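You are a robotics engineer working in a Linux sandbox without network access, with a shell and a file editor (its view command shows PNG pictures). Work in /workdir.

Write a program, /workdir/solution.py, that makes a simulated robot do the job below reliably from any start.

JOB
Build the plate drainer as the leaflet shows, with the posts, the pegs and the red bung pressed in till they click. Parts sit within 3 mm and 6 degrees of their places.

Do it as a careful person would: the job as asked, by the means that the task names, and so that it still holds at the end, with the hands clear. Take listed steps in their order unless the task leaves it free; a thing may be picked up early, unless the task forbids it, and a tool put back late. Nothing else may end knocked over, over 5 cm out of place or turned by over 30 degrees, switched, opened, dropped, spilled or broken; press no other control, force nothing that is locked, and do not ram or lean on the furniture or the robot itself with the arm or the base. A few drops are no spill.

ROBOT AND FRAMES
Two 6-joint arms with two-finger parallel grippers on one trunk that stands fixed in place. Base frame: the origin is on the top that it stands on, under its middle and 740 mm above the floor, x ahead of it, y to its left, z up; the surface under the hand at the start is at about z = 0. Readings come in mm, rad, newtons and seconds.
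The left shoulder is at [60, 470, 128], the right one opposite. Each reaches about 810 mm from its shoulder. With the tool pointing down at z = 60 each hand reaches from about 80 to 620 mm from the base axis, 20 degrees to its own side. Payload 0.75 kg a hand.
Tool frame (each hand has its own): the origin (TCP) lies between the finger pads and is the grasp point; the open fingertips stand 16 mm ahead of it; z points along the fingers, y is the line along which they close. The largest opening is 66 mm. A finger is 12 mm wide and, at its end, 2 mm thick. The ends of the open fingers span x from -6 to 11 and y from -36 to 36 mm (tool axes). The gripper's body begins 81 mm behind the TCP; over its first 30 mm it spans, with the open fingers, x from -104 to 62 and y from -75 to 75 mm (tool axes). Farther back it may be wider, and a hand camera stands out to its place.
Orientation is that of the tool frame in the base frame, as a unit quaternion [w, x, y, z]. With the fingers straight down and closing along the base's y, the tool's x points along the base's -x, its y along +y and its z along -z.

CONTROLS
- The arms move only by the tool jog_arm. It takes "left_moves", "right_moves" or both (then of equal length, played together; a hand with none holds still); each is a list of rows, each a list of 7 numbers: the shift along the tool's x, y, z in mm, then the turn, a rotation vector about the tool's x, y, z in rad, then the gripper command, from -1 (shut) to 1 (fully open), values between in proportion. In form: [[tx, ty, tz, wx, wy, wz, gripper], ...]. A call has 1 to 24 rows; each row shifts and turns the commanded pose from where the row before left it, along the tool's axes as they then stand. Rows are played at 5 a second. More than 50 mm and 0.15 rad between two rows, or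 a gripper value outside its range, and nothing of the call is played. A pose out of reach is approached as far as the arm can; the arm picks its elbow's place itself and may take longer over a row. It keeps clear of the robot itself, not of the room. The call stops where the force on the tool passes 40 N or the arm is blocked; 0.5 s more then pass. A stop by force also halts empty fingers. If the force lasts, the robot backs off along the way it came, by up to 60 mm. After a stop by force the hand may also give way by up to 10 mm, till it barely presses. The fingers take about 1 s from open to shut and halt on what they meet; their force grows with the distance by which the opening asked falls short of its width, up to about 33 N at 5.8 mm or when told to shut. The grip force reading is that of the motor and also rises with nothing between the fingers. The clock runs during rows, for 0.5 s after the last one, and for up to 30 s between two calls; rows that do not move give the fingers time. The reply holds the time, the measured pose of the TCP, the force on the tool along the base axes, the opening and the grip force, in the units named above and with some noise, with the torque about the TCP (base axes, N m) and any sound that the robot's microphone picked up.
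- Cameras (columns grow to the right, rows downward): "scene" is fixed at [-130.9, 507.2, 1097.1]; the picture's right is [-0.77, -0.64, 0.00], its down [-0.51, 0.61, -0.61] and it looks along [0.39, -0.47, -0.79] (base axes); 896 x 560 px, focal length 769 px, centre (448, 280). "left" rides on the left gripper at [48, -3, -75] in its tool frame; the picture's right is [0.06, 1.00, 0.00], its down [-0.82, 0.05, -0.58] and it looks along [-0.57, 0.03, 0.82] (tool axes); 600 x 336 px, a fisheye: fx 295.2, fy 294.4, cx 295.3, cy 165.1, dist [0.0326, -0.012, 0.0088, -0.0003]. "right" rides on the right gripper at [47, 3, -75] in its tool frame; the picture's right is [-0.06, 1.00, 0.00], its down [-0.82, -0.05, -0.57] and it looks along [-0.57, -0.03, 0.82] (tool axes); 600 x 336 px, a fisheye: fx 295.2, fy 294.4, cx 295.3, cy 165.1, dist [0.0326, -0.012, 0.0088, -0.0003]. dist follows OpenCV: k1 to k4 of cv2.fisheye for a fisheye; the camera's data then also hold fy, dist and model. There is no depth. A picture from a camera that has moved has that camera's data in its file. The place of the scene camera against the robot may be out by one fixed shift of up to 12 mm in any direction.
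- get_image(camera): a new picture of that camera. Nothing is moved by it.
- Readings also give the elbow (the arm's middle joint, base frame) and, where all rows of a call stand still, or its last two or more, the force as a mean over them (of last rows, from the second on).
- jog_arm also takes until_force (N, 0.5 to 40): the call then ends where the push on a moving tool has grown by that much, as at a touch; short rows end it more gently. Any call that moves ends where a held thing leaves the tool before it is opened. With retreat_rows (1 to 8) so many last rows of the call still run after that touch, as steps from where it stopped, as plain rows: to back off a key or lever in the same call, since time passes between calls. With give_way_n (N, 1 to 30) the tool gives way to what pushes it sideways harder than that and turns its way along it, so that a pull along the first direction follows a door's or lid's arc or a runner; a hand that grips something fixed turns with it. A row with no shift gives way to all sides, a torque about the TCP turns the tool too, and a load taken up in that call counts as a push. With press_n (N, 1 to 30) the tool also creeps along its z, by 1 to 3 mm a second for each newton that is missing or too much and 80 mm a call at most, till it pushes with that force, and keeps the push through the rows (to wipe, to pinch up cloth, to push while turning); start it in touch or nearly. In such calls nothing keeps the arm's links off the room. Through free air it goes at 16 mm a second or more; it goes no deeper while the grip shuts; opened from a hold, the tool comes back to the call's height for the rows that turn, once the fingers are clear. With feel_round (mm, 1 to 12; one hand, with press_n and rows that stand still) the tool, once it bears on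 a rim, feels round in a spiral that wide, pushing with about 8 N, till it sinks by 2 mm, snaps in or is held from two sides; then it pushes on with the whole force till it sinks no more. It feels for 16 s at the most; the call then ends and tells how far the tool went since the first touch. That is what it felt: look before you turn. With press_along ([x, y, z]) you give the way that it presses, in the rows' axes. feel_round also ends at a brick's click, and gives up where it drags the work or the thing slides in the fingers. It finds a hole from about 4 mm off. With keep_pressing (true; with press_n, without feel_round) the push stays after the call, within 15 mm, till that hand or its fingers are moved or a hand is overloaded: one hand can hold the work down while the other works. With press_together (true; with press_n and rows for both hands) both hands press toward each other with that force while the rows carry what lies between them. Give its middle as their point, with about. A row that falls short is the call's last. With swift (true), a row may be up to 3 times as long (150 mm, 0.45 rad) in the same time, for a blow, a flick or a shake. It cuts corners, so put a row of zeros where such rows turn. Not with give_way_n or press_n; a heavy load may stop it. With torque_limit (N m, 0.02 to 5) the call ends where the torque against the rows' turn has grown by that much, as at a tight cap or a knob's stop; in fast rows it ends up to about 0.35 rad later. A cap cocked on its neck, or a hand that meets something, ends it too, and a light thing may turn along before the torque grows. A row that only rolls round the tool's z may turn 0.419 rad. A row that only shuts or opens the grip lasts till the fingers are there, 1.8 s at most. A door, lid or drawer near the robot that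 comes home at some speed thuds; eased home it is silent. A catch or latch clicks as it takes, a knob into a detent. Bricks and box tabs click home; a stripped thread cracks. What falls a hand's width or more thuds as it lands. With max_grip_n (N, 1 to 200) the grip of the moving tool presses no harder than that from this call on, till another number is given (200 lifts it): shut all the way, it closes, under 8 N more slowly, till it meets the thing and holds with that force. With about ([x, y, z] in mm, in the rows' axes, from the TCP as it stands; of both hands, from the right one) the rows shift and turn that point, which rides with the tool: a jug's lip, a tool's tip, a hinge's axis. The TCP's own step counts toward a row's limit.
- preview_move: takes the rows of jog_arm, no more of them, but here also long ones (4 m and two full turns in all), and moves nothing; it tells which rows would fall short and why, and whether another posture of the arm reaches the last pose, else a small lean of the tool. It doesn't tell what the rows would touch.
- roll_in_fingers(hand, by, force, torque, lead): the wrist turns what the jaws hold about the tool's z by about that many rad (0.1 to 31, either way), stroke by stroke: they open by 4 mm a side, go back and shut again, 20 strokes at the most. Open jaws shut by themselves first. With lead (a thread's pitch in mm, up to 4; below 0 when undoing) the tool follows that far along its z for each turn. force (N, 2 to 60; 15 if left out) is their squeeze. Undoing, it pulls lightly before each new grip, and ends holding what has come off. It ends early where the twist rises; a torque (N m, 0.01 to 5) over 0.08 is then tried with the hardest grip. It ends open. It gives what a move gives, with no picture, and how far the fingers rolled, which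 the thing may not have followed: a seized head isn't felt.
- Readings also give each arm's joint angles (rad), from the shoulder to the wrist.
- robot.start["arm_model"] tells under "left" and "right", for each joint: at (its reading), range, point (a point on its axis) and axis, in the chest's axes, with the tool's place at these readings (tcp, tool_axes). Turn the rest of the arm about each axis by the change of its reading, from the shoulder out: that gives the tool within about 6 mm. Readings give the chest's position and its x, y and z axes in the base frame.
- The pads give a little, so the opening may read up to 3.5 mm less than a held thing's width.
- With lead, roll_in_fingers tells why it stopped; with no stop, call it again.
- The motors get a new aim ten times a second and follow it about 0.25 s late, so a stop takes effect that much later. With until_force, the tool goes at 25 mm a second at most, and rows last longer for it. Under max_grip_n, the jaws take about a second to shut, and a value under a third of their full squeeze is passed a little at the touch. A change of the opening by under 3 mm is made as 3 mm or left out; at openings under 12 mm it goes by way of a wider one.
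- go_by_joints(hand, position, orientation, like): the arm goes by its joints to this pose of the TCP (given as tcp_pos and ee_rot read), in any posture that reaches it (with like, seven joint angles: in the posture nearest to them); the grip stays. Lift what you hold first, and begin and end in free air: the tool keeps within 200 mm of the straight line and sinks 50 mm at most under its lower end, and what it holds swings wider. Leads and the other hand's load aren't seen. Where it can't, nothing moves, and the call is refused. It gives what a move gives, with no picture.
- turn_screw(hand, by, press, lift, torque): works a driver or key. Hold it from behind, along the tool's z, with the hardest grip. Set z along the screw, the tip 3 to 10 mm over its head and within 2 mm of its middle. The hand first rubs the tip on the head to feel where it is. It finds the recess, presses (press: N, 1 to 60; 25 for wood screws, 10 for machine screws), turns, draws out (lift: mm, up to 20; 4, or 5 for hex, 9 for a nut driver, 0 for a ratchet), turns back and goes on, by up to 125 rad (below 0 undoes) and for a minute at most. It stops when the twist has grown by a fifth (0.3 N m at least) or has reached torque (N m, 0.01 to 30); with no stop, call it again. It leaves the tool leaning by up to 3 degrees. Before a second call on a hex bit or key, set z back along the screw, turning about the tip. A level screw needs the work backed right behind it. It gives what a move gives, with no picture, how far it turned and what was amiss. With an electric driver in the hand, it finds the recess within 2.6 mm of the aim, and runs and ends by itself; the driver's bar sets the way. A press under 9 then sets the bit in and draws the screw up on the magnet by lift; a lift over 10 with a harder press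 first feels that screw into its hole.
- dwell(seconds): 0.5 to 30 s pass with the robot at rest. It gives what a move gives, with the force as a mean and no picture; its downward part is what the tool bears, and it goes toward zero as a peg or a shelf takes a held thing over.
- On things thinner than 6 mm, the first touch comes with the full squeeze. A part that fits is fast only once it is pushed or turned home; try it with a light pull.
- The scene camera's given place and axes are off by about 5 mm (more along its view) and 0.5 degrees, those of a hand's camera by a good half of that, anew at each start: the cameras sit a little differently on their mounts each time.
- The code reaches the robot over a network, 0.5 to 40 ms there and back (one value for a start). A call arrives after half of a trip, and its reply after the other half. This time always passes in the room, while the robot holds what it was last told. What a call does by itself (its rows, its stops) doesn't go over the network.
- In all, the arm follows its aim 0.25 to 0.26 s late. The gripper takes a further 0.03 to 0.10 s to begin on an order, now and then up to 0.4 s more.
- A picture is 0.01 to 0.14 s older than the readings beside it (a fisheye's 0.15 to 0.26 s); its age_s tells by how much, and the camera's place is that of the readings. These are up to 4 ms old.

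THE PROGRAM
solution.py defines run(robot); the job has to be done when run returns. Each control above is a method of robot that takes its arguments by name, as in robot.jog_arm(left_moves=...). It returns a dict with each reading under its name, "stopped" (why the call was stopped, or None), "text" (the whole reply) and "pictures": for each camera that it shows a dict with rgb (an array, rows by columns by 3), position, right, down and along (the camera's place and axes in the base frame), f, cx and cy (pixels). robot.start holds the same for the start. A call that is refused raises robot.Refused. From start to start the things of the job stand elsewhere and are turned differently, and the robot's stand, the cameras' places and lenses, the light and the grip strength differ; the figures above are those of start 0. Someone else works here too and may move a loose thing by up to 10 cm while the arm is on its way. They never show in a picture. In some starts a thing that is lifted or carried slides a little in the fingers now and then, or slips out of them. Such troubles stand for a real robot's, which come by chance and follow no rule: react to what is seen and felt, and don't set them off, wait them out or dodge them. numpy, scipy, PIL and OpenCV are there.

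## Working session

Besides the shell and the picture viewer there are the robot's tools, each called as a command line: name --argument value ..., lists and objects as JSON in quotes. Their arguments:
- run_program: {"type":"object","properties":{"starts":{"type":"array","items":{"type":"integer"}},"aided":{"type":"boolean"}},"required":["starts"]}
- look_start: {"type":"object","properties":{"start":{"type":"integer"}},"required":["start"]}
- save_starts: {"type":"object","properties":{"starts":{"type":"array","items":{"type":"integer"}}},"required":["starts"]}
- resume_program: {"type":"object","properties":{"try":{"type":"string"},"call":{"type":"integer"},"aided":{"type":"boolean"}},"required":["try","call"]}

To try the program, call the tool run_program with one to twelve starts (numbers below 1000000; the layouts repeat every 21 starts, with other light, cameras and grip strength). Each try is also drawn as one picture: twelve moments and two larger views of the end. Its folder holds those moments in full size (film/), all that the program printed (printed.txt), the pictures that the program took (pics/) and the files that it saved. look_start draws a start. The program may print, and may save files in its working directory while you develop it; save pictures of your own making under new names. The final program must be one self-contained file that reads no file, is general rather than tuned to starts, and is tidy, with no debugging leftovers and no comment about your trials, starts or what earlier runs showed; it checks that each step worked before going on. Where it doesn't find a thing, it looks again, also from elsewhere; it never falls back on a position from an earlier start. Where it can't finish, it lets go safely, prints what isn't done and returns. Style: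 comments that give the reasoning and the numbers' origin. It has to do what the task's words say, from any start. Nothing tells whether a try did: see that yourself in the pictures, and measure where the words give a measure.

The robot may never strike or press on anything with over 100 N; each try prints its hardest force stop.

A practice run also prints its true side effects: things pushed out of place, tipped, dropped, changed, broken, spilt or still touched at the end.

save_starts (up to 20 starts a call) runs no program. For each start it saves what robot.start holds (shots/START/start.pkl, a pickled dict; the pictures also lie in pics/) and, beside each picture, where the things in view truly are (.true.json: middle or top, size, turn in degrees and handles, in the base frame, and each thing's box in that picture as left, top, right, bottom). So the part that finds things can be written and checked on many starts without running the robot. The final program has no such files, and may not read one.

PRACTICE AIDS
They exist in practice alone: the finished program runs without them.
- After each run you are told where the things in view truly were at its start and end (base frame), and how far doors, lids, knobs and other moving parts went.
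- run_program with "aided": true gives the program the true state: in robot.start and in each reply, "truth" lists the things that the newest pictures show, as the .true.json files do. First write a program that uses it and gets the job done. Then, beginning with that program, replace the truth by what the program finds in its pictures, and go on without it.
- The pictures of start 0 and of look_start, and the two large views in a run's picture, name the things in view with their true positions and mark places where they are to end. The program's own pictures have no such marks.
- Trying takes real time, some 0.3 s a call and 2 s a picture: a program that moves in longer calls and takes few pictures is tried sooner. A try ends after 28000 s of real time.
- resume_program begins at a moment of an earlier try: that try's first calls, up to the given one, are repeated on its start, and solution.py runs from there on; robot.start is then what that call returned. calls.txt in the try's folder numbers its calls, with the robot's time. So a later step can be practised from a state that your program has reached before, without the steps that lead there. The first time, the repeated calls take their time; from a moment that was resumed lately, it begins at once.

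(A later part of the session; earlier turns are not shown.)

```bash
cd /workdir && cat src/85_passing.py src/75_bench.py
```

```text
# ---------------------------------------------------------------------------------------------
# Fetching: getting a part into a hand that can fit it, if need be by way of the other hand.
# ---------------------------------------------------------------------------------------------

class Fetcher(Handler):
    def fetch(self, parts, seat):
        """Get the handiest of some like parts into a hold that is good for a seat. Returns it and its turn."""
        fittings = {arm: self.holds(arm, parts[0], seat.place, seat.depth + self.CLEAR, seat.kind.grasps)
                    for arm in self.arms}
        for _ in range(6):
            part = next((part for part in parts if part.holder in self.arms), None)
            if part is None:
                for lost in (part for part in parts if part.lost):
                    self.hunt(lost)
                choice = self.choose(parts, fittings)
                self.pick(*choice) if choice else self.shove(parts[0])
                continue
            turn = self.way_in(part, seat) if part.holder.grasp in seat.kind.grasps else None
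            if turn is not None:
                return part, turn
            fittings[part.holder].pop(part.holder.grasp, None)
            self.pass_on(part, fittings)
        raise Trouble(f"the {seat.kind.name} can't be brought to its seat")

    def choose(self, parts, fittings):
        """Which arm is to take which part, and how: straight to its seat if that can be done. None if no arm can."""
        def options(grasps_of):
            found = [(cost + fittings[arm].get(grasp, (0,))[0], arm, part, grasp, turn) for arm in self.arms for part in parts
                     for grasp, (cost, turn) in self.holds(arm, part, part.place, self.rise(part), grasps_of(arm, part)).items()]
            return [option[1:] for option in sorted(found, key=lambda option: option[0])]

        for option in options(lambda arm, _: fittings[arm]):
            return option
        kind, tried = parts[0].kind, []
        for grasps_of in (lambda *_: kind.grasps + kind.offers), (lambda _, part: self.rescues(part)):
            for arm, part, grasp, turn in options(grasps_of)[:16]:
                tried.append((arm, part, grasp, turn))
                if self.passage(arm, part, grasp, inverse(grasp.tool), fittings):
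                    return tried[-1]
        return tried[0] if tried else None

    @staticmethod
    def rescues(part):
        """Holds on a part that lies any way up: from above, and as deep as the table allows."""
        grasps = []
        for (point, way, width), turn in product(part.kind.pinches, part.kind.turns[:1 + (len(part.kind.turns) == 2)]):
            place = part.place @ turn
            point, way = moved(place, point), place[:3, :3] @ way
            for across, pitch in product((way, -way), (0, 20, -20, 34, -34, 48, -48)) if abs(way[2]) < 0.6 else ():
                ahead = unit(np.cross(across, Z))
                frame = inverse(part.place) @ pose(point, np.c_[ahead, across, np.cross(ahead, across)])
                dip = 4.75 * abs(np.sin(pitch * DEG)) + (width + 12) / 2 * abs(way[2])
                depth = min(8, (point[2] - dip) / np.cos(pitch * DEG) - 0.5)
                grasp = Grasp((0, 0, 0), depth, width, pitch=pitch, cost=2 * abs(way[2]) - depth / 4, frame=frame)
                # The nearer the hand comes to a part's top, the less it has to turn to stand it up.
                grasp.cost += 3 * part.kind.stands * (np.pi - tilt(grasp.tool))
                coming = np.vstack([moved_balls(grasp.tool @ shift(z=-back), load(grasp.opening)) for back in (0, 15, 30)])
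                if depth > 0.8 and part.kind.shape.gap(coming, 2) > 1.5:
                    grasps.append(grasp)
        return grasps

    @staticmethod
    def pushed(part, point, stroke):
        """Where a part comes to lie that a finger takes along at one point: the farther that point
        is from its middle, measured by the part's own spread, the more it turns."""
        shape, place, step = part.kind.shape, part.place, stroke / 8
        spread_squared = moved(place, shape.balls[:, :3])[:, :2].var(0).sum()
        for at in point + np.outer(range(8), step):
            lever = (at - moved(place, shape.middle)) * (1, 1, 0)
            place = shift(*at + step) @ spin(Z, cross(lever, step)[2] / (lever @ lever + spread_squared)) @ shift(*-at) @ place
        return place

    def shoves(self, part):
        """(arm, poise, stroke, place): ways to push a loose part with the shut fingers, the one that
        leaves it with most room and nearest to hand first."""
        shape, shut, back, found = part.kind.shape, load(0), inverse(part.place), []
        spaces = {arm: self.space(arm, part, other_angles=self.parking(self.other(arm))) for arm in self.arms}

        def room(place):
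            return spaces[self.right].gap(moved_balls(place, shape.balls), 80)

        points = moved(part.place, shape.balls[:, :3])
        for point, angle in product(np.random.default_rng(0).choice(points[points[:, 2] > 4], 30), np.arange(12) * 30 * DEG):
            way = rotation(Z * angle) @ X
            start = point - 16 * way - min(10, point[2] - 3) * Z
            poises = [Grasp(start, 0, 0, yaw, pitch, spare=0, frame=back) for pitch in (0, 25) for yaw in range(0, 360, 45)]
            poises = [poise for poise in poises if shape.gap(moved_balls(poise.tool, shut), 4) >= 4]
            for length in (25, 50) if poises else ():
                halfway, place = (self.pushed(part, point, share * length * way) for share in (0.5, 1))
                if min(room(halfway), room(place)) > min(room(part.place), 3) - 1:
                    far = min(abs(np.linalg.norm(moved(place, shape.middle) - arm.chain.points[0]) - HANDY) for arm in self.arms)
                    found.append((far / 2 - room(place), poises, (length + 10) * way, place))
        for (_, poises, stroke, place), arm in product(sorted(found, key=lambda push: push[0]), self.arms):
            for poise in poises:
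                tool = part.place @ poise.tool
                if all(spaces[arm].stretch(first, last, shut) for first, last in (
                        (tool, tool @ shift(z=-STANDOFF)), (tool, shift(*stroke) @ tool),
                        (shift(*stroke) @ tool, shift(*stroke) @ tool @ shift(z=-STANDOFF)))):
                    yield arm, poise, stroke, place
                    break

    def shove(self, part):
        """Push a part that no grasp can get at to where one can, or else more into the open."""
        options, grasps = [], part.kind.grasps + part.kind.offers + self.rescues(part)
        for option in islice(self.shoves(part), 0 if part.holder else 60):
            options.append(option)
            if any(self.holds(arm, part, option[3], self.CLEAR + 10, grasps) for arm in self.arms):
                options = [option]
                break
        if not options:
            raise Trouble(f"the {part.kind.name} is out of reach")
        arm, arm.grasp, stroke, place = options[0]
        self.park(self.other(arm))
        self.reach_for(arm, part, arm.grasp, IDENTITY)
        part.seat, part.lost = place, True
        arm.go(shift(*stroke) @ arm.place, speed=30)
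        arm.go(shift(*-8 * unit(stroke)) @ arm.place, speed=30)
        self.withdraw(arm)

    def passage(self, *hold):
        """A way to get a part from one hold into a fitting one, as a function that does it; or None."""
        return self.relay(*hold) or self.meeting(*hold)

    def pass_on(self, part, fittings):
        """Where there is no passage, the part is laid down in the open, to be taken anew."""
        giver = part.holder
        self.park(self.other(giver))
        passage = self.passage(giver, part, giver.grasp, part.seat, fittings)
        passage() if passage else self.lay_down(part)

    @staticmethod
    def handy_spots(*arms):
        """(cost, x, y) all over the table."""
        return sorted((sum((np.hypot(*(arm.chain.points[0, :2] - (x, y))) - HANDY) ** 2 for arm in arms), x, y)
                      for x, y in product(range(150, 520, 30), range(-420, 330, 30)))

    def lay_down(self, part):
        """Leave the held part in the open: as upright as the arm can if it stands, else as flat."""
        arm, shape, attitudes = part.holder, part.kind.shape, []
        self.park(self.other(arm))
        space, in_hand = self.space(arm), load(arm.grasp.opening, part)
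        for yaw, pitch, roll in product(range(-120, 121, 30), range(-30, 61, 15), (0, -30, 30)):
            tool = pose(axes=pointing(yaw, pitch, roll))
            balls, middle = moved_balls(tool, in_hand), moved(tool @ part.seat, shape.middle)
            tool = shift(-middle[0], -middle[1], 1 - (balls[:, 2] - balls[:, 3]).min()) @ tool
            height = moved(tool @ part.seat, shape.middle)[2]
            attitudes.append((height / 50 + part.kind.stands * tilt(tool @ part.seat) + abs(roll) / 200, tool))
        spots = sorted(self.handy_spots(arm)[:150], key=lambda spot: -space.gap(np.array([[*spot[1:], 20, 0]]), shape.radius + 40))
        for (_, tool), (_, x, y) in product(sorted(attitudes, key=lambda attitude: attitude[0]), spots[:12]):
            tool = shift(x, y) @ tool
            if (space.gap(moved_balls(tool, in_hand), FAR) >= FAR and space.stretch(tool, shift(z=30) @ tool, in_hand)
                    and space.stretch(tool, tool @ shift(z=-STANDOFF), load(arm.grasp.opening))):
                return self.set_down(part, tool @ part.seat)
        raise Trouble(f"there is no room to lay the {part.kind.name} down")

    def relay(self, giver, part, grasp, seat, fittings):
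        """A passage by a free place on the table, where the giver can stand the part and a fitting hold take it."""
        kind, space = part.kind, self.space(giver, part, other_angles=self.parking(self.other(giver)))
        yaws = np.arange(0, 2 * np.pi / len(kind.turns), 30 * DEG)
        places = [(far, taker, on_table(x, y, yaw)) for taker in self.arms if fittings[taker] and kind.stands
                  for far, x, y in self.handy_spots(giver, taker) for yaw in yaws]
        free = ((taker, place) for _, taker, place in sorted(places, key=lambda place: place[0])
                if space.gap(moved_balls(place, kind.shape.balls), 26) > 25)
        found = []
        for taker, place in islice(free, 60):
            for cost, turn in space.visits(place, kind, grasp, seat, self.CLEAR + 10, 1):
                easiest = sorted(fittings[taker], key=fittings[taker].get)[:6]
                for other, (more, _) in self.holds(taker, part, place, self.CLEAR + 10, easiest).items():
                    found.append((cost + more + fittings[taker][other][0], place @ turn))
            if len(found) > 12:
                break
        return partial(self.set_down, part, min(found, key=lambda option: option[0])[1]) if found else None

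    def hand_over(self, part, posture, grasp, turn):
        self.travel(part.holder, posture)
        self.pick(self.other(part.holder), part, grasp, turn)

    def meeting(self, giver, part, grasp, seat, fittings):
        """A passage through the air: the giver holds the part out, and the other hand takes it."""
        taker, pairs = self.other(giver), []
        held = load(grasp.width)
        leaving = np.vstack([moved_balls(shift(z=-back), load(grasp.opening)) for back in (0, 15, 40)])
        for other, turn in product(fittings[taker], part.kind.turns):
            tool = seat @ turn @ other.tool         # the taker's, in the giver's frame
            coming = np.vstack([moved_balls(tool @ shift(z=-back), load(other.opening)) for back in (0, 15, 40)])
            room = min(Space.between(held, coming), Space.between(leaving, moved_balls(tool, load(other.width))))
            if room > 9:
                pairs.append((fittings[taker][other][0] + 20 / min(room, 25), other, turn, tool))
        options = []
        for cost, other, turn, tool in sorted(pairs, key=lambda pair: pair[0])[:4]:
            # Both hands come from above, evenly to either side of the plumb line.
            down = unit(Z + tool[:3, 2])
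            upright = Rotation.align_vectors([-Z], [down])[0].as_matrix()
            for x, y, yaw in product((260, 340), (-50, 50), np.arange(12) * 30 * DEG):
                mine = on_table(x, y, yaw, 200) @ pose(axes=upright)
                postures = giver.posture(mine), taker.posture(mine @ tool)
                if giver.ease(postures[0]) > 0.05 and taker.ease(postures[1]) > 0.05:
                    options.append((cost + sum(map(strain, postures)), mine, other, turn, tool))
        space = self.space(giver, part, other_angles=self.parking(taker))
        for _, mine, other, turn, tool in sorted(options, key=lambda option: option[0])[:12]:
            going = space.stretch(mine, mine @ shift(z=-STANDOFF), load(grasp.opening))
            if going and space.clearance(going[0], load(grasp.width, part, seat)) > FAR:
                theirs = self.space(taker, part, other_angles=going[0], other_gap=grasp.width)
                if theirs.stretch(mine @ tool, mine @ tool @ shift(z=-STANDOFF), load(other.opening)):
                    return partial(self.hand_over, part, going[0], other, turn)
        return None


# ---------------------------------------------------------------------------------------------
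# The bench: both arms, the things found so far, and looking at them.
# ---------------------------------------------------------------------------------------------

class Bench:
    # The line of sight, in the camera's frame, through the middle of the band above the fingers.
    SIGHT = unit((0, -0.3, 1))

    def __init__(self, robot):
        self.left, self.right = self.arms = Arm(robot, "left"), Arm(robot, "right")
        self.chart, self.things = Chart(self.arms), [Thing(TRUNK, np.eye(4))]

    def add(self, kind, seat, doubt, holder=None):
        thing = Thing(kind, seat, holder)
        self.things.append(thing)
        self.chart.enter(thing, doubt)
        return thing

    @property
    def known(self):
        return [thing for thing in self.things if not thing.root.lost]

    def all(self, kind):
        return [thing for thing in self.things if thing.kind is kind]

    def contents(self, holder):
        return [thing for thing in self.things if thing.holder is holder]

    def other(self, arm):
        return self.right if arm is self.left else self.left

    def load(self, arm):
        return load(max(arm.gap, arm.opening), *self.contents(arm))

    def space(self, arm, *skip, other_angles=None, other_gap=None):
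        other = self.other(arm)
        # A holder that is lost can't be far, so its last place is still kept clear of.
        things = [thing for thing in self.things if thing not in skip and thing.holder is not arm
                  and (not thing.root.lost or self.contents(thing.root))]
        angles = other.angles if other_angles is None else other_angles
        return Space(arm, things, other.balls(angles, load(other_gap or other.gap)))

    def travel(self, arm, goal):
        """Go to a posture, round whatever is in the way."""
        for want, speed in ((FAR, 200), (FAR / 2, 60)) if arm.ease(goal) > -0.09 else ():
            route = self.space(arm).route(goal, self.load(arm), want)
            if route:
                return arm.follow(route, speed)
        raise Trouble(f"the {arm.side} arm finds no free way")

    def parking(self, arm):
        """A posture high on an arm's own side, out of the other's way."""
        side = 1 if arm is self.left else -1
        return arm.solve(pose((290, side * 370, 270), pointing(-side * 25)))

    def park(self, arm):
        if effort(arm.angles, self.parking(arm)) > 0.1:
            self.travel(arm, self.parking(arm))

    def viewpoints(self, arm, target, distance, pitches=(-10, 10, 28, 45), rolls=(0,), berth=0.0):
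        """Postures from which a point is in plain view, the nearest first."""
        space, in_hand, options = self.space(arm), self.load(arm) if self.contents(arm) else load(OPEN), []
        for yaw, pitch, roll in product(range(-180, 180, 20), pitches, rolls):
            axes = pointing(yaw, pitch, roll)
            tool = pose(target - axes @ moved(arm.mount, self.SIGHT * distance), axes)
            rough = arm.posture(tool)
            if arm.ease(rough) > 0:
                options.append((effort(arm.angles, rough) + strain(rough) + abs(pitch - 10) / 100, tool, rough))
        for _, tool, rough in sorted(options, key=lambda option: option[0]):
            angles = arm.solve(tool, rough)
            if arm.ease(angles) > 0 and space.clearance(angles, in_hand, FAR + 4) > FAR + 3:
                if space.between(arm.balls(angles, in_hand), space.other_arm) > berth:
                    yield angles

    def look_from(self, arm, postures):
        """Go to one of the first few postures, and there open an empty hand out of its camera's way."""
        for angles in islice(postures, 3):
            with suppress(Trouble):
                self.travel(arm, angles)
                if arm.opening < OPEN and not self.contents(arm):
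                    arm.open_to(OPEN)
                return True
        return False

    def whole(self, thing):
        """A thing's shape with all that is fast in it, and the things that this stands for."""
        shape, members = thing.kind.shape, [member for member in self.contents(thing) if member.fast]
        for member in members:
            shape = shape.plus(member.kind.shape, member.seat)
        return shape, [thing] + members

    def in_front(self, photo, members):
        """Everything else that may hide edges in a picture, the other arm included."""
        back, other, body = inverse(photo.camera), self.other(photo.arm), Shape()
        balls = other.balls(other.angles, load(other.gap))
        body.bars = np.c_[balls[:, :3] - balls[:, 3:] * Z, balls[:, :3] + balls[:, 3:] * Z, balls[:, 3] + 1]
        return [(body, back)] + [(thing.kind.shape, back @ thing.place) for thing in self.known if thing not in members]

    def measure(self, thing, photos):
        """Fits of a thing, one for each of the pictures that have enough of it in view."""
        (shape, members), enough = self.whole(thing), max(20, len(thing.kind.shape.samples) / 16)
        views = [View(photo, shape, inverse(photo.camera) @ thing.place, self.in_front(photo, members)) for photo in photos]
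        views = [view for view in views if len(view.points) >= 0.7 * enough]
        fits = match(views, self.chart.doubt([view.photo for view in views], thing)) if views else []
        return [fit for fit in fits if fit.count >= enough]

    def accept(self, thing, fits, least):
        """Correct the chart by those fits that have so much support. Returns {photo: whether it showed the thing}."""
        return {fit.photo: fit.support >= least and self.chart.absorb(thing, fit) for fit in fits}

    def see(self, thing, photo, least=0.5):
        return any(self.accept(thing, self.measure(thing, [photo]), least).values())
```

```bash
cd /workdir && cat src/77_survey.py src/55_arm.py
```

```text
# ---------------------------------------------------------------------------------------------
# The survey: finding the things, the walls and the arms' errors.
# ---------------------------------------------------------------------------------------------

class Cloud:
    """Where in the space round a spot a paint is, going by (photo, stain) pairs."""

    SIZE, CELL = np.array([120, 120, 54]), 3.0

    def __init__(self, spot, stains):
        self.corner, volume = np.r_[spot[:2] - self.CELL * self.SIZE[:2] / 2, -2 * self.CELL], 0
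        self.cells = self.corner + self.CELL * (np.indices(self.SIZE).reshape(3, -1).T + 0.5)
        for photo, stain in stains:
            back = inverse(photo.camera)[None]
            volume += stain[photo.cells(back[:, :3, :3], back[:, :3, 3], self.cells, 2, (0, 0), photo.size // 2)][0]
        # One picture alone stains a whole cone of space; the cube favours what several agree on.
        volume = np.pad(((volume / len(stains)) ** 3).reshape(self.SIZE)[1:-1, 1:-1, 1:-1], 1)
        self.maps = {blur: gaussian_filter(volume, blur) for blur in (0.7, 1.5, 3)}

    def search(self, shape, attitude, free):
        """(score, pose, doubt) for poses that put a shape into the paint, the best first. They differ
        from `attitude` only in the `free` ones of a nudge's six numbers."""
        random, ways = np.random.default_rng(0), np.eye(6)[list(free)] * (100, 100, 100, 1, 1, 1)
        points, weights = moved(attitude, random.choice(shape.balls[:, :3], 48)), self.maps[0.7].ravel() ** 4 + 1e-30
        quaternions = random.normal(size=(len(ways) ** 2 * 800, 4)) * np.r_[ways[:, 3:].sum(0), 1]
        turns = Rotation.from_quat(quaternions)
        shifts = random.choice(self.cells, len(turns), p=weights / weights.sum()) - turns.apply(random.choice(points, len(turns)))

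        def scores(draws, blur):
            nudges = draws @ ways
            at = points @ Rotation.from_rotvec(nudges[:, 3:]).as_matrix().transpose(0, 2, 1) + nudges[:, None, :3]
            return self.maps[blur][tuple(np.clip((at - self.corner) // self.CELL, 0, self.SIZE - 1).astype(int).T)].mean(0)

        apart, sizes = min(0.45 * shape.radius, 25), np.repeat([100, shape.radius], 3)[list(free)]
        best = climb(np.c_[shifts / 100, turns.as_rotvec()][:, list(free)], scores, sizes,
                     [(3, 0, apart, 40)] + [(3, 9, apart, 30)] * 3 + [(1.5, 5, apart, 20)] * 3 + [(0.7, 2, apart, 12)] * 3)
        lever = carry(inverse(attitude)) @ ways.T / sizes * np.where(sizes == 100, 5, apart / 2)
        return [(score, nudge(draw @ ways) @ attitude, lever @ lever.T) for score, draw in zip(scores(best, 0.7), best)]


class Surveyor(Bench):
    # High over the table and between the shoulders, where nothing that stands on it can be met:
    # the tool's position, then its yaw and pitch. Together they show all that the arms can reach.
    OVERVIEWS = {"right": [((200, -240, 290), (10, -22)), ((270, -240, 310), (5, -3)), ((330, -250, 340), (0, 13)),
                           ((290, -330, 320), (-75, 5)), ((250, -130, 300), (70, 0))],
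                 "left": [((200, 160, 270), (-10, -20)), ((260, 150, 290), (-5, -2)), ((320, 150, 320), (0, 14)),
                          ((290, 260, 310), (60, 8)), ((260, 100, 300), (-75, 5))]}
    NOWHERE = shift(x=-1000)        # where things are charted till they are found

    def overview(self, swing=0.0):
        photos = []
        for arm in self.right, self.left:
            self.park(self.other(arm))
            for position, (yaw, pitch) in self.OVERVIEWS[arm.side]:
                with suppress(Trouble):
                    self.travel(arm, arm.solve(pose(position, pointing(yaw + swing, pitch))))
                    photos.append(arm.photograph())
        return photos

    def close_up(self, arm, point, distance, unlike=(), rolls=(0,)):
        """A picture of a point from a posture unlike some earlier pictures', or None."""
        self.park(self.other(arm))
        fresh = (angles for angles in self.viewpoints(arm, point, distance, rolls=rolls)
                 if all(photo.arm is not arm or np.linalg.norm((angles - photo.angles) * (1, 1, 1, 1, 1, 0.5)) > 0.75
                        for photo in unlike))
        return arm.photograph() if self.look_from(arm, fresh) else None

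    def arm_by(self, point):
        """The arm to look at a point with: an empty one, and of those the nearer."""
        return min(self.arms, key=lambda arm: (len(self.contents(arm)), abs(arm.chain.points[0, 1] - point[1])))

    def sightings(self, thing, photos):
        """Where the paints of a thing, or of what it holds, suggest that it stands: (photo, pose)."""
        shape, members = self.whole(thing)
        bodies, (low, high) = {}, shape.bounds + [[-12], [12]]
        for member in members:
            if member.kind.paint:
                points = moved(inverse(thing.place) @ member.place, member.kind.painted)
                bodies[member.kind.paint] = np.vstack([bodies.get(member.kind.paint, points[:0]), points])
        corners = np.array([(low[0], low[1], 0), (high[0], low[1], 0), (high[0], high[1], 0), (low[0], high[1], 0)])
        halo = np.vstack([Shape.between(a, b, sum(high[:2] - low[:2]) / 14)[0] for a, b in zip(corners, np.roll(corners, 1, 0))])
        swing = 0.25 if thing.kind is LEAFLET else np.pi       # a leaflet faces its reader
        found = [(score, photo, place) for photo in photos
                 for score, place in photo.scan(inverse(photo.camera), bodies, halo, photo.arm.wood, swing)]
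        found = sorted((f for f in found if f[0] > 0.1 and self.vacant(thing, f[2])), key=lambda f: -f[0])
        return [f[1:] for f in found[:6]]

    def vacant(self, thing, place):
        """Whether a thing could stand at a place, going by the others known."""
        middle = np.array([[*moved(place, thing.kind.shape.middle)[:2], 3, 0]])
        return all(other.kind.shape.gap(moved_balls(inverse(other.place), middle), 9) > 8
                   for other in self.known if other.root is not thing)

    def find(self, thing, photos):
        """Look for a thing anywhere on the table in some pictures, and chart it."""
        def put(place, mm, degrees):
            thing.seat = on_table(*place[:2, 3], heading(place))
            self.chart.enter(thing, flat(mm, degrees))

        candidates, last = [], thing.seat
        for photo, place in self.sightings(thing, photos):
            # Paint alone doesn't tell which way round these stand.
            for turn in {BASE: (0, 180), BLOCK: (0, 180), CADDY: (0, 30, 60, 90, 120, 150)}.get(thing.kind, (0,)):
                put(place @ spin(Z, turn * DEG), 8, 10 if thing.kind is CADDY else 5)
                candidates += [fit for fit in self.measure(thing, [photo]) if fit.support > 0.5]
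            if any(fit.support > 0.7 and fit.count >= 60 for fit in candidates):
                break
        for fit in sorted(candidates, key=lambda candidate: -candidate.merit):
            put(fit.photo.camera @ fit.place, 100, 30)
            if self.chart.absorb(thing, fit):
                for other in photos:
                    if other is not fit.photo:
                        self.see(thing, other)
                thing.lost = False
                return True
        thing.seat = last
        return False

    def find_room(self, photos):
        """The table ends where its wood gives way to the paler walls along a whole line."""
        xs, ys = np.arange(180, 1000, 3.0), np.arange(400, -900, -3.0)
        grid, blueness = np.dstack(np.meshgrid(xs, ys, 0, indexing="ij")), np.full((len(xs), len(ys)), np.nan)
        for photo in photos:
            seen = moved(inverse(photo.camera), grid)
            pixels = photo.project(seen).astype(np.float32)
            tint = cv2.remap(photo.tints[..., 0], pixels, None, cv2.INTER_LINEAR) - photo.arm.wood[0]
            # A spot that looks like wood from anywhere is wood; from elsewhere it may be hidden.
            blueness = np.fmin(blueness, np.where(photo.shows(pixels) & (np.linalg.norm(seen, axis=2) < 750), tint, np.nan))

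        def edge(lines, places):
            level = np.array([np.nanpercentile(line, 12) if np.isfinite(line).sum() > 40 else np.nan
                              for line in np.clip(lines, -0.03, 0.2)])
            steps = [level[i + 2:i + 12].min() - level[i - 8:i - 1].max() for i in range(8, len(level) - 12)]
            return places[8 + np.nanargmax(steps)]

        beyond_arm = ys < self.right.chain.points[0, 1]
        right = edge(blueness.T[beyond_arm], ys[beyond_arm])
        room = self.add(ROOM, on_table(edge(blueness[:, ys > right], xs), right, 0), flat(5, 1.5))
        for photo in photos:
            self.see(room, photo, 0.3)

    def expect(self, kind):
        """Chart a thing that has yet to be found, with what comes packed in it."""
        thing = self.add(kind, self.NOWHERE, flat(100, 30))
        thing.lost = True
        for part, seat in PACKED.get(kind, ()):
            self.add(part, seat, spread(0.2, 0.3), thing).fast = True
        return thing

    def heaps(self, part, photos, spot):
        """Rough (pose, doubt) pairs for a part that may lie any way up near a spot, going by its paint."""
        paint, shape = part.kind.paint or GREY, part.kind.shape
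        # Light and shade make any colourless thing look like any other, and a leaflet pictures all the parts.
        alike = (None, BLACK, GREY, WHITE) if paint in (BLACK, GREY, WHITE) else (paint,)
        unlike = [thing for thing in self.known
                  if thing.kind in PACKED or (thing.kind is not LEAFLET and thing.kind.paint not in alike)]
        cloud = Cloud(spot, [(photo, photo.stain(paint, photo.arm.wood, self.in_front(photo, unlike))) for photo in photos])
        found = [heap for rest in part.kind.rests for heap in cloud.search(shape, rest, [0, 1, 5])]
        found += cloud.search(shape, shift(*-shape.middle), range(6))[:8]
        best = max(score for score, _, _ in found)
        return [(place, doubt) for score, place, doubt in found if score > max(0.15, 0.6 * best)]

    def rummage(self, thing, photos, guesses):
        """Chart a thing at whichever of some (pose, doubt) pairs the edges in several pictures agree
        on best. Returns whether they agree well."""
        def put(place, doubt):
            thing.seat = place
            self.chart.enter(thing, doubt)

        def odds(guess):
            put(*guess)
            fits = self.measure(thing, photos)
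            # Each direction in which the pose is free adds merit by chance.
            return sum(fit.merit for fit in fits) - 3 * np.linalg.matrix_rank(guess[1])

        best = max(guesses, key=odds)
        if thing.kind.grasps:
            # Paint and outline are much the same for a part that is turned over: try those ways too.
            put(*best)
            fit = max(self.measure(thing, photos), key=lambda fit: fit.merit, default=None)
            place = fit.photo.camera @ fit.place if fit else best[0]
            best = max([best] + [(place @ turn, spread(4, 5)) for turn in thing.kind.overturns], key=odds)
        put(*best)
        return sum(self.accept(thing, self.measure(thing, photos), 0.45).values()) >= 2

    def circle(self, point, distances):
        """Pictures of a point from several sides."""
        photos = []
        for distance in distances:
            photo = self.close_up(self.arm_by(point), point, distance, photos, (-15, 0, 15))
            photos += [photo] * (photo is not None)
        return photos

    def trace_part(self, part, spot):
        """Look for a part near a spot, and again from closer to where it seems to be."""
        for distances in (330, 300, 360, 280), (230, 260, 200, 240):
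            photos = self.circle(spot, distances)
            guesses = self.heaps(part, photos, spot) if len(photos) > 1 else []
            if not guesses:
                return False
            sure, spot = self.rummage(part, photos, guesses), moved(part.place, part.kind.shape.middle)
        return sure

    def trace_holder(self, holder, spot, last):
        photos = self.circle(spot, (330, 300, 360, 280))
        guesses = [(last @ spin(Z, turn * DEG), flat(45, 10)) for turn in (0, 25, -25)]
        near = np.linalg.norm(last[:3, 3] - spot) < 100
        return ((near and self.rummage(holder, photos, guesses)) or self.find(holder, photos)) and self.confirm(holder, photos)

    def hunt(self, thing):
        """Look for a thing that is lost: round its last place, if it had one, then everywhere."""
        last, middle = thing.place, moved(thing.place, thing.kind.shape.middle)
        spots = [np.array([x, y, 30.0]) for x in (140, 340, 540) for y in range(300, -600, -200)]
        if middle[0] > -500:
            spots = [np.r_[middle[:2], 30]] + sorted(spots, key=lambda spot: np.linalg.norm(spot - middle))
        for spot in spots:
            thing.lost = True
            if self.trace_part(thing, spot) if thing.kind.grasps else self.trace_holder(thing, spot, last):
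                thing.lost = False
                return self.square(thing)
        thing.seat, thing.lost = last, True
        raise Missing(f"the {thing.kind.name} can't be found")

    def square(self, thing):
        """Of the poses in which a thing looks the same, chart the handiest: a rail face up, a rod's y level."""
        turn, up = IDENTITY, thing.place[2, :3]
        if thing.kind in (LONG_RAIL, SHORT_RAIL) and up[2] < 0:
            turn = shift(z=2 * thing.kind.shape.middle[2]) @ spin(X, np.pi)
        elif len(thing.kind.turns) > 2:
            turn = spin(Z, np.arctan2(up[1], up[0]))
        thing.seat = thing.seat @ turn
        self.chart.enter(thing, spread(2, 2))

    def confirm(self, thing, unlike=()):
        """Check from close by that a thing is where the chart has it, and what it seemed."""
        photos, middle = list(unlike), moved(thing.place, self.whole(thing)[0].middle)
        for distance in (240, 300, 200):
            photo = self.close_up(self.arm_by(middle), middle, distance, photos)
            if photo and self.see(thing, photo, 0.52):
                return True
            photos += [photo] * (photo is not None)
        return False

    def calibrate(self, base):
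        """Pictures of the base from varied postures pin down the errors of each arm."""
        for arm, further in (self.left, 40), (self.right, 0):
            photos = []
            for x, distance in (0, 290), (-40, 260), (40, 300), (0, 240):
                point = moved(base.place, (x if arm is self.right else -60, 0, 16))
                photo = self.close_up(arm, point, distance + further, photos, rolls=(-22, 0, 22))
                if photo and self.see(base, photo):
                    photos.append(photo)

    def survey(self):
        for arm in self.arms:
            arm.find_fingers()
        base = self.expect(BASE)
        for swing in (0, 20, -20):
            photos = self.overview(swing)
< truncated lines 260-340 >
...)

    @property
    def camera(self):
        return self.arm.true_pose(self.angles) @ self.arm.mount


class Arm:
    # What the readings don't know, as standard deviations: where the arm's foot stands, the
    # joints' zeros, the gripper's seat on the wrist, and the sag of shoulder, elbow and wrist.
    ERRORS = np.r_[[5] * 3, [0.6 * DEG] * 3, np.array([3, 3, 3, 4, 4, 4]) * DEG, [0.7] * 3, [0.4 * DEG] * 3,
                   [0.5 * DEG] * 3]
    # How far a joint's command must lead it before it moves (rad), from small reversing steps.
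    SLACK = np.array([1.8, 11.5, 5.5, 1.6, 2.5, 1.8]) * 1e-3
    # With a straighter elbow, friction alone reads as 40 N and stops the move.
    STRAIGHTEST = 0.5
    # Torque (N mm) for each rad that a joint lags, from pressing on the table.
    STIFFNESS = np.array([260, 260, 260, 40, 40, 40]) * 1e3
    # Rows of balls along the upper arm's outer half and along the forearm, as shares of their ends.
    LINKS = np.vstack([np.linspace((0.5, 0.5, 0, 0), (0, 1, 0, 0), 4), np.linspace((0, 0, 1, 0), (0, 0, 0, 1), 8)])

    def __init__(self, robot, side):
        self.robot, self.side, self.chain = robot, side, Chain(robot.start, side)
        self.errors = np.zeros(len(self.ERRORS))
        self.opening, self.clicked, self.grasp, self.last_photo, self.wood = OPEN, False, None, None, None
        self.read(robot.start)
        self.command, self.way = self.angles.copy(), np.zeros(6)
        self.given_mount = self.mount = inverse(self.chain.tool) @ camera_pose(robot.start["pictures"][side])

    def refined(self, angles, measured, rounding):
        """Joint angles that square rounded ones with the tool's measured pose."""
        tool, slopes = self.chain.slopes(angles)
        weighed = slopes.T / np.array([0.12] * 3 + [1e-3] * 3) ** 2
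        return angles + np.linalg.solve(weighed @ slopes + np.eye(6) / rounding ** 2, weighed @ pose_error(measured, tool))

    def read(self, reply):
        w, x, y, z = reply[self.side + "_ee_rot"]
        measured = pose(reply[self.side + "_tcp_pos"], Rotation.from_quat([x, y, z, w]).as_matrix())
        self.angles = self.refined(np.array(reply[self.side + "_joint angles"])[Chain.JOINTS], measured, 6e-4)
        self.gap = reply[self.side + "_finger_gap"]
        self.push = reply.get(self.side + "_mean force", reply[self.side + "_contact_force"])[2]

    def true_frames(self, angles, errors):
        """As Chain.forward, with the errors allowed for."""
        tool, axes, points = self.chain.forward(angles)
        # Sag grows with how far the hand stands out from a joint, here in units of 400 mm.
        out = tool[:3, 3] - 100 * tool[:3, 2] - points
        levers = (out[:, 0] * axes[:, 1] - out[:, 1] * axes[:, 0]) / 400
        bent = angles + errors[6:12]
        bent[[1, 2, 4]] += errors[18:] * levers[[1, 2, 4]]
        tool, axes, points = self.chain.forward(bent)
        foot = nudge(errors[:6])
        foot[:3, 3] += self.chain.points[0] - foot[:3, :3] @ self.chain.points[0]
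        return foot @ tool @ nudge(errors[12:18]), axes @ foot[:3, :3].T, moved(foot, points)

    def true_pose(self, angles):
        return self.true_frames(angles, self.errors)[0]

    def error_slopes(self, angles):
        """How each error nudges the tool, in the tool's frame."""
        back, steps = inverse(self.true_pose(angles)), self.errors + 1e-4 * np.eye(len(self.errors))
        return np.transpose([pose_error(back @ self.true_frames(angles, errors)[0], IDENTITY) for errors in steps]) / 1e-4

    @property
    def place(self):
        return self.true_pose(self.angles)

    def balls(self, angles, in_hand):
        """Balls that fill the arm's links, followed by those given in the tool's frame."""
        tool, axes, points = self.true_frames(angles, self.errors)
        shoulder, elbow, wrist = points[[1, 2, 4]]
        # The upper arm is an L, 300 mm up and 60 mm ahead, with the elbow's motor in its corner.
        corner = shoulder + rotation(-axes[1] * np.arctan(60 / 300)) @ (elbow - shoulder) * 0.98
        links = self.LINKS @ [[*shoulder, 30], [*corner, 50], [*elbow, 46], [*wrist, 32]]
        return np.concatenate([links, moved_balls(tool, in_hand)])

    def posture(self, goal):
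        """Joint angles for a tool pose, elbow up and wrist unflipped, by the nominal geometry."""
        shoulder, elbow, wrist = self.chain.points[[1, 2, 4]]
        upper, fore = np.linalg.norm(elbow - shoulder), np.linalg.norm(wrist - elbow)
        out = goal[:3, 3] - goal[:3, 2] * np.linalg.norm(self.chain.tool[:3, 3] - wrist) - shoulder
        far = np.linalg.norm(out)
        if not 150 < far < upper + fore - 2:
            return None

        def arm_angles(v):
            d = np.linalg.norm(v)
            rise = np.arcsin(v[2] / d) + np.arccos((upper ** 2 + d ** 2 - fore ** 2) / (2 * upper * d))
            bend = np.arccos((d ** 2 - upper ** 2 - fore ** 2) / (2 * upper * fore))
            return np.array([np.arctan2(v[1], v[0]) * self.chain.axes[0, 2], -rise, bend])

        angles = self.chain.home.copy()
        angles[:3] += arm_angles(out) - arm_angles(wrist - shoulder)
        angles[3:5] = 0, self.chain.home[4]
        _, axes, points = self.chain.forward(angles)
        forearm = unit(points[4] - points[2])
        under = np.cross(axes[4], forearm)
        level = self.chain.home[4] - np.arccos(unit(wrist - elbow) @ self.chain.tool[:3, 2])
        angles[3] = np.arctan2(np.cross(under, goal[:3, 2]) @ axes[3], under @ goal[:3, 2])
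        angles[4] = level + np.arccos(np.clip(forearm @ goal[:3, 2], -1, 1))
        tool, axes, _ = self.chain.forward(angles)
        angles[5] = wrap(angles[5] + np.arctan2(np.cross(tool[:3, 0], goal[:3, 0]) @ axes[5], tool[:3, 0] @ goal[:3, 0]))
        return angles

    def solve(self, goal, seed=None):
        """Joint readings at which the tool truly stands at a pose, or None if it is out of reach."""
        angles = self.posture(goal) if seed is None else seed.copy()
        if angles is None:
            return None
        for _ in range(12):
            frames = self.true_frames(angles, self.errors)
            error = pose_error(goal, frames[0])
            if abs(error[:3]).max() < 0.1 and abs(error[3:]).max() < 5e-4:
                return angles
            step = np.linalg.solve(jacobian(*frames) + 1e-9 * np.eye(6), error)
            angles += step / max(1, abs(step).max() / 0.4)
        return None

    def ease(self, angles):
        """How far (rad) a posture is from the joints' ends, a straight elbow and a straight wrist."""
        if angles is None:
            return -1.0
        ends = np.minimum(angles - self.chain.limits[:, 0], self.chain.limits[:, 1] - angles).min()
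        return min(ends - 0.1, angles[2] - self.STRAIGHTEST, angles[4] - 0.25)

    def play(self, commands, **options):
        """Send joint commands as rows of jog_arm, one row each."""
        grip = float(np.clip(2 * self.opening / OPEN - 1, -1, 1))
        for first in range(0, len(commands), 24):
            rows, here = [], self.chain.forward(self.command)[0]
            for command in commands[first:first + 24]:
                there = self.chain.forward(command)[0]
                rows.append([*six_of(inverse(here) @ there).tolist(), grip])
                here, self.command = there, command.copy()
            reply = self.robot.jog_arm(**{self.side + "_moves": rows}, **options)
            self.read(reply)
            self.clicked |= "snap" in reply["text"]
            # A row that falls short also ends the call, and the rows after it would start from the wrong place.
            if reply["stopped"] or "out of reach" in reply["text"] or abs(self.angles - self.command).max() > 0.2:
                self.command, self.way = self.angles.copy(), np.zeros(6)
                raise Trouble(f"the {self.side} arm {reply['stopped'] or 'fell short of its way'}")

    def rows_between(self, first, last, speed):
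        """Even steps of the joints that jog_arm accepts: 50 mm and 0.15 rad a row, five a second."""
        count = 1
        while True:
            steps = np.linspace(first, last, count + 1)
            poses = [self.chain.forward(step)[0] for step in steps]
            moves = np.array([pose_error(b, a) for a, b in zip(poses, poses[1:])])
            excess = max(np.linalg.norm(moves[:, :3], axis=1).max() / min(48, speed / 5 + 15),
                         np.linalg.norm(moves[:, 3:], axis=1).max() / 0.145, abs(steps[1] - first).max() / 0.2)
            if excess <= 1:
                return list(steps[1:])
            count = max(count + 1, int(count * excess))

    def lag(self, angles, way):
        """How far the commands lead the joints, which came to a posture going up (1) or down (-1)."""
        tool, _, points = self.chain.forward(angles)
        # The shoulder's friction and sag grow with how far out it holds the hand.
        lever = np.hypot(*(tool[:2, 3] - 100 * tool[:2, 2] - points[1, :2])) / 400
        lag = way * self.SLACK
        lag[1] = (lag[1] - 0.018) * lever + 0.012
        return lag

    def follow(self, path, speed=200.0):
        """Run through joint postures. Each command leads by the slack in the way its joint goes."""
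        before, commands = self.angles.copy(), []
        here, command, way = self.angles.copy(), self.command.copy(), np.zeros(6)
        for posture in path:
            going = abs(posture - here) > 6e-4
            way[going], here[going] = np.sign(posture - here)[going], posture[going]
            goal = np.where(going, posture + self.lag(posture, way), command)
            rows = self.rows_between(command, goal, speed)
            # The motors lag by a good row, so a long run rests for one lest it cut the next corner.
            commands += rows + [goal] * (len(rows) > 1)
            command = goal
        self.play(commands + [command] * (len(rows) == 1))
        # Rows are only steps, so the true command is unknown: infer it from where the joints rest.
        slid = (way != 0) & (abs(self.angles - before) > 1.5e-3)
        self.way[slid] = way[slid]
        in_band = np.clip(self.command, *(self.angles + self.lag(self.angles, np.full(6, w)) for w in (-1, 1)))
        inferred = np.where(slid, self.angles + self.lag(self.angles, self.way), in_band)
        # Stick and slip scatter the joints by about 4 mrad, and that much is not to be learnt from.
        self.command = inferred + np.clip(0.4 * (self.command - inferred), -0.003, 0.003)

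    def line(self, goals, speed=200.0, start=None):
        """The postures along straight lines through tool poses, a row's time apart."""
        angles = self.angles if start is None else start
        here, path = self.true_pose(angles), []
        for goal in goals:
            error = pose_error(goal, here)
            count = int(np.ceil(max(np.linalg.norm(error[:3]) / (speed / 5), np.linalg.norm(error[3:]) / 0.12, 0.1)))
            for i in range(count):
                angles = self.solve(blend(here, goal, (i + 1) / count), angles)
                if self.ease(angles) < -0.09:
                    raise Trouble(f"a way is out of the {self.side} arm's reach")
                path.append(angles)
            here = goal
        return path

    def go(self, *goals, speed=200.0):
        self.follow(self.line(goals, speed), speed)

    def creep(self, goal, points):
        """A small step to a pose that puts the given points of the tool's frame first, tilt last."""
        place, slopes = self.place, self.chain.slopes(self.angles + self.errors[6:12])[1]
        weights, levers = np.array([3.0, 3.0, 1.2]), moved(place, points) - place[:3, 3]
        rows = [weights[:, None] * (slopes[:3] + np.cross(slopes[3:].T, lever).T) for lever in levers]
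        rows = np.vstack(rows + [80 * slopes[3:]])
        wanted = np.r_[(weights * (moved(goal, points) - moved(place, points))).ravel(), 80 * pose_error(goal, place)[3:]]
        damping = np.full(6, 20.0)
        step = np.linalg.solve(rows.T @ rows + np.diag(damping ** 2), rows.T @ wanted)
        # The shoulder jumps by some 8 mrad when it turns back, so it is not asked for less.
        if step[1] * self.way[1] < 0 and abs(step[1]) < 0.008:
            damping[1] = 1e5
            step = np.linalg.solve(rows.T @ rows + np.diag(damping ** 2), rows.T @ wanted)
        self.follow([self.angles + step], 50)

    def prime(self, goal):
        """Have the shoulder turn back now, if a pose needs that, and not in the middle of fine work."""
        angles = self.solve(goal, self.angles)
        if angles is not None and (angles - self.angles)[1] * self.way[1] <= 0:
            self.follow([self.angles + np.sign(angles - self.angles) * (0, 0.005, 0, 0, 0, 0)], 50)

    def bear_down(self, reference, more):
        """Push down harder by so many newtons, with the tool kept over a reference pose.

        Merely aiming deeper would swing the tool forward, since the wrist follows its command
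        while shoulder and elbow lag. So each joint is led by the torque that it has to add.
        """
        slopes, astray = self.chain.slopes(self.angles)[1], pose_error(reference, self.place) * (1, 1, 0, 1, 1, 1)
        command = self.command + 0.5 * np.linalg.solve(slopes, astray) - more * slopes[2] / self.STIFFNESS
        self.play(self.rows_between(self.command, command, 40) + [command] * 2)

    def open_to(self, opening, **options):
        self.opening = opening
        self.play([self.command] * 2, **options)

    def photograph(self):
        picture = self.robot.get_image(camera=self.side)["pictures"][self.side]
        # A resting arm creeps toward its command, so the picture's own pose is the newest reading.
        self.angles = self.refined(self.angles, camera_pose(picture) @ inverse(self.given_mount), 3e-3)
        photo = HandPhoto(picture, self)
        if self.wood is None:
            # An arm's first picture is mostly table, and nearly all the rest is bluer than that.
            tints = photo.tints[photo.clear > 0]
            blueness = np.percentile(tints[:, 0], 25)
            self.wood = blueness, np.median(tints[abs(tints[:, 0] - blueness) < 0.05, 1])
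        self.last_photo = photo
        return photo

    def imagine(self, angles, gap):
        """A stand-in for the picture that another posture would give."""
        photo = copy.copy(self.last_photo)
        photo.take_at(angles, gap)
        return photo

    def find_fingers(self):
        """The camera sits some millimetres off its given place: measure that on the fingertips."""
        view = View(Photo(self.robot.start["pictures"][self.side]), finger_outline(self.gap), inverse(self.mount))
        fit = match([view], spread(2.5, 0.4))[0]
        if fit.support > 0.6:
            self.mount = inverse(fit.place)


def camera_pose(picture):
    axes = np.transpose([picture["right"], picture["down"], picture["along"]])
    return pose(picture["position"], Rotation.from_matrix(axes).as_matrix())
```

```bash
cd /workdir && cat rec.py none.py drop.py plan.py st.py; head -20 src/10_geometry.py
```

```text
class Rec:
    """Development wrapper: records every call and reply."""
    def __init__(s,robot):
        import time
        s._r=robot;s.start=robot.start;s.Refused=robot.Refused;s.log=[('start',{},s._strip(robot.start))];s._t=time.time()
    def _strip(s,o):
        o=dict(o);o['pictures']={c:{k:v for k,v in p.items() if k!='rgb'} for c,p in o.get('pictures',{}).items()};return o
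    def __getattr__(s,n):
        def f(**k):
            o=getattr(s._r,n)(**k);s.log.append((n,k,s._strip(o)))
            for c,p in o.get('pictures',{}).items():
                import cv2,os
                os.makedirs('im',exist_ok=True);cv2.imwrite(f'im/{len(s.log)-1:04d}_{c}.png',p['rgb'][...,::-1])
            return o
        return f
    def save(s):
        import pickle,time
        pickle.dump(s.log,open('log.pkl','wb'));print('real',round(time.time()-s._t),end=' ')
import os,time,pickle,traceback
np.set_printoptions(suppress=True,linewidth=200,precision=2)
_LOG=[None]
def note(*a):
    if _LOG[0] is None:_LOG[0]=open('trace.txt','w',buffering=1)
    print(*a,file=_LOG[0])
_accept=Bench.accept
def _accept2(B,t,fits,least):
    es=[six_of(inverse(inverse(f.photo.camera)@t.place)@f.place) for f in fits];r=_accept(B,t,fits,least)
    for f,e in zip(fits,es):
        ph=f.photo;note(f'   [{ph.n}] {ph.arm.side[0]} {t.kind.name} n={f.count} s={f.support:.2f}',e[:3].round(1),(e[3:]/DEG).round(1),'' if r[ph] else 'REJECTED')
        ph.shown=getattr(ph,'shown',[])+[t];snap(B,ph,ph.shown)
    return r
Bench.accept=_accept2
_photo=Arm.photograph
def _photo2(a):
    p=_photo(a);p.n=len(a.robot.log)-1
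    if _B:snap(_B[-1],p,[])
    return p
_B=[];_init=Bench.__init__
def _init2(B,r):_init(B,r);_B.append(B)
Bench.__init__=_init2
Arm.photograph=_photo2
def snap(B,ph,things):
    os.makedirs('ov',exist_ok=True)
    pickle.dump(dict(side=ph.arm.side,cam=ph.camera,clear=cv2.imencode('.png',ph.clear)[1],things=[(t.kind.name,t.place,t in things or t.holder in things and t.holder.kind in PACKED) for t in B.things]),open(f'ov/{ph.n:04d}.pkl','wb'))
_REF=[None]
_play=Arm.play
def _play2(a,commands,**k):
    try:_play(a,commands,**k)
    finally:
        o=a.robot.log[-1][2];said=' | '.join(l for l in o['text'].split('\n') if not l.startswith(('left','right','clock','chest','stops so')))
        if _REF[0] and _REF[0][0] is a:
            e=_REF[0][1]();note(f'    {len(a.robot.log)-1}',e.round(1),'F',np.array(o.get(a.side+'_mean force',o[a.side+'_contact_force'])).round(1),'gap',a.gap,'lag',((a.command-a.angles)*1e3).round().astype(int),said)
        elif said:note(f'    {len(a.robot.log)-1}',a.side,said)
Arm.play=_play2
def traced(cls,name,ref=None):
    f=getattr(cls,name)
    def g(B,*a,**k):
        def d(x):
            if isinstance(x,(Thing,Seat)):return x.kind.name
            if isinstance(x,Arm):return x.side
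            if isinstance(x,Grasp):return 'grasp'+str([(K.grasps+K.offers+K.presses).index(x) for K in KINDS_ if x in K.grasps+K.offers+K.presses])
            return x if isinstance(x,(int,float,str)) else ''
        R=B.right.robot;note('>',name,*map(d,a),f'#{len(R.log)}',f"t={[o['clock'] for _,_,o in R.log[-40:] if 'clock' in o][-1]} cpu={time.process_time():.0f}")
        old=_REF[0]
        if ref:_REF[0]=ref(B,*a)
        try:
            r=f(B,*a,**k)
            if r is not None:note('<',name,r if not isinstance(r,(Thing,Seat)) else r.place[:3,3])
            return r
        except Trouble as e:note('! ',name,e);raise
        finally:_REF[0]=old
    setattr(cls,name,g)
KINDS_=[k for k in list(globals().values()) if isinstance(k,Kind)]
def _lower_ref(B,part,goal,seat,stop):
    return part.holder,lambda:(moved(inverse(goal(seat.depth)@part.seat)@part.place,part.kind.tips[:2])-part.kind.tips[:2]).ravel()
def _press_ref(B,arm,*a):
    r=arm.place;return arm,lambda:pose_error(arm.place,r)*(1,1,1,57,57,57)
_pr=Handler.press;Handler.press=lambda B,*a:_pr(*a)
traced(Handler,'lower',_lower_ref);traced(Handler,'press',_press_ref)
for n_ in('pick','reach_for','fit','inspect','press_home','shows_in','set_down','watch'):traced(Handler,n_)
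for n_ in('hunt','confirm','find','calibrate','rummage'):traced(Surveyor,n_)
for n_ in('install','recover','lay_down'):traced(Builder,n_)
_run=run
def run(robot):
    robot=Rec(robot)
    try:_run(robot)
    except Exception:
        note(traceback.format_exc());print(traceback.format_exc()[-300:])
    finally:robot.save();import resource;print('rss',resource.getrusage(0).ru_maxrss//1000,'cpu',round(time.process_time()))

# test harness: parts are let go of on purpose, some rows after they were taken, to practise the recovery
DROPS={};_COUNT={}
_grips=Handler.grips
_pick=Handler.pick
def _pick2(B,arm,part,*a):
    k=part.kind.name;d=DROPS[k].pop(0) if DROPS.get(k) and not part.taken else None
    _COUNT.pop(arm,None)
    if d:_COUNT[arm]=[d,part]
    _pick(B,arm,part,*a)
Handler.pick=_pick2
_play3=Arm.play
def _play4(a,commands,**k):
    c=_COUNT.get(a)
    if not c or c[1].holder is not a:return _play3(a,commands,**k)
    if len(commands)<c[0]:
        c[0]-=len(commands);return _play3(a,commands,**k)
    del _COUNT[a];n=c[0];rows=[];here=a.chain.forward(a.command)[0]
    for i,q in enumerate((commands+[commands[-1]]*3)[:min(n+2,24)]):
        there=a.chain.forward(q)[0];rows.append([*six_of(inverse(here)@there).tolist(),-1 if i<n-1 else min(1,2*(a.grasp.width+14)/OPEN-1)]);here=there;a.command=q.copy()
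    a.read(a.robot.jog_arm(**{a.side+'_moves':rows}));note('DROP',c[1].kind.name,c[1].place[:3,3]);a.open_to(0);raise Trouble('test drop')
Arm.play=_play4
def _build(B):
    base=B.survey();S=list(B.seats(base))
    for i in PLAN:
        try:B.install(S[i])
        except Trouble as e:
            print('SKIP',S[i].kind.name,repr(e));note('SKIP',traceback.format_exc());B.finish()
            for t in B.all(S[i].kind):
                if t.taken and t not in B.fitted:B.fitted.append(t)
Builder.build=_build
_hunt=Surveyor.hunt
def _hunt2(B,t):
    B.looks=0;_hunt(B,t);note('FOUND',t.kind.name,moved(t.place,t.kind.shape.middle),'z axis',t.place[:3,2],'x axis',t.place[:3,0])
Surveyor.hunt=_hunt2
_heaps=Surveyor.heaps
def _heaps2(B,t,photos,spot):
    B.looks+=1
    if B.looks>5:raise Missing('test: gave up')
    r=_heaps(B,t,photos,spot);note('heaps',[p.n for p in photos],len(r));return r
Surveyor.heaps=_heaps2
TIPS={}
_pick3=Handler.pick
def _pick4(B,arm,part,*a):
    k=part.kind.name;d=TIPS[k].pop(0) if TIPS.get(k) and not part.taken else None
    _pick3(B,arm,part,*a)
    if d:
        for s in (1,-1,.7,-.7):
            with suppress(Trouble):
                B.travel(arm,arm.solve(shift(*d[:3])@arm.place@spin(X,s*d[3]*DEG)));break
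        note('DROP',k,part.place[:3,3]);arm.open_to(arm.grasp.width+20);arm.play([arm.command]*3);arm.open_to(0);raise Trouble('test drop')
Handler.pick=_pick4
traced(Fetcher,'shove')
_run0=run
def run(robot):
    global PLAN
    r=np.random.default_rng(int(abs(robot.start['left_tcp_pos'][0]*10+robot.start['right_tcp_pos'][1]*1000)))
    PLAN=[7,8,9]
    TIPS.update({'caddy':[(r.uniform(-30,0),r.uniform(0,30),70,35)]})
    _run0(robot)
"""st.py RUNS: attempts for each part"""
import sys,re
for run in sys.argv[1:]:
    out=[];cur=None
    try:L=open(run+'/trace.txt').read().split('\n')
    except Exception:continue
    for l in L:
        if l.startswith('> install'):
            k=l.split()[2];cur=[{'long':'L','short':'S','bung':'B','hoop':'h','peg':'g','caddy':'C','divider':'D','post':'p'}[k],''];out.append(cur)
        elif cur:
            for key,c in(('> lower','.'),('> set_down','v'),('> pick','^'),('> press_home','P'),('> hunt','?'),('> recover','!')):
                if l.startswith(key):cur[1]+=c
            if 'left the tool' in l and l.startswith('    '):cur[1]+='X'
            elif 'stopped' in l and l.startswith('    '):cur[1]+='F'
    t=[l for l in L if ' cpu=' in l][-1].split()[-2:]
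    print(run.split('start')[1],' '.join(a+('' if b=='^.' else b) for a,b in out),*t)
# ---------------------------------------------------------------------------------------------
# Geometry. Lengths are in mm, angles in rad; a pose is a 4 x 4 matrix.
# ---------------------------------------------------------------------------------------------

X, Y, Z = np.eye(3)
IDENTITY = np.eye(4)
DEG = np.pi / 180


def unit(v):
    v = np.asarray(v, float)
    return v / np.maximum(np.linalg.norm(v, axis=-1, keepdims=True), 1e-12)


def dots(a, b):
    return np.einsum("...i,...i->...", a, b)


def cross(a, b):
    """As np.cross, which is slow on small arrays."""
```

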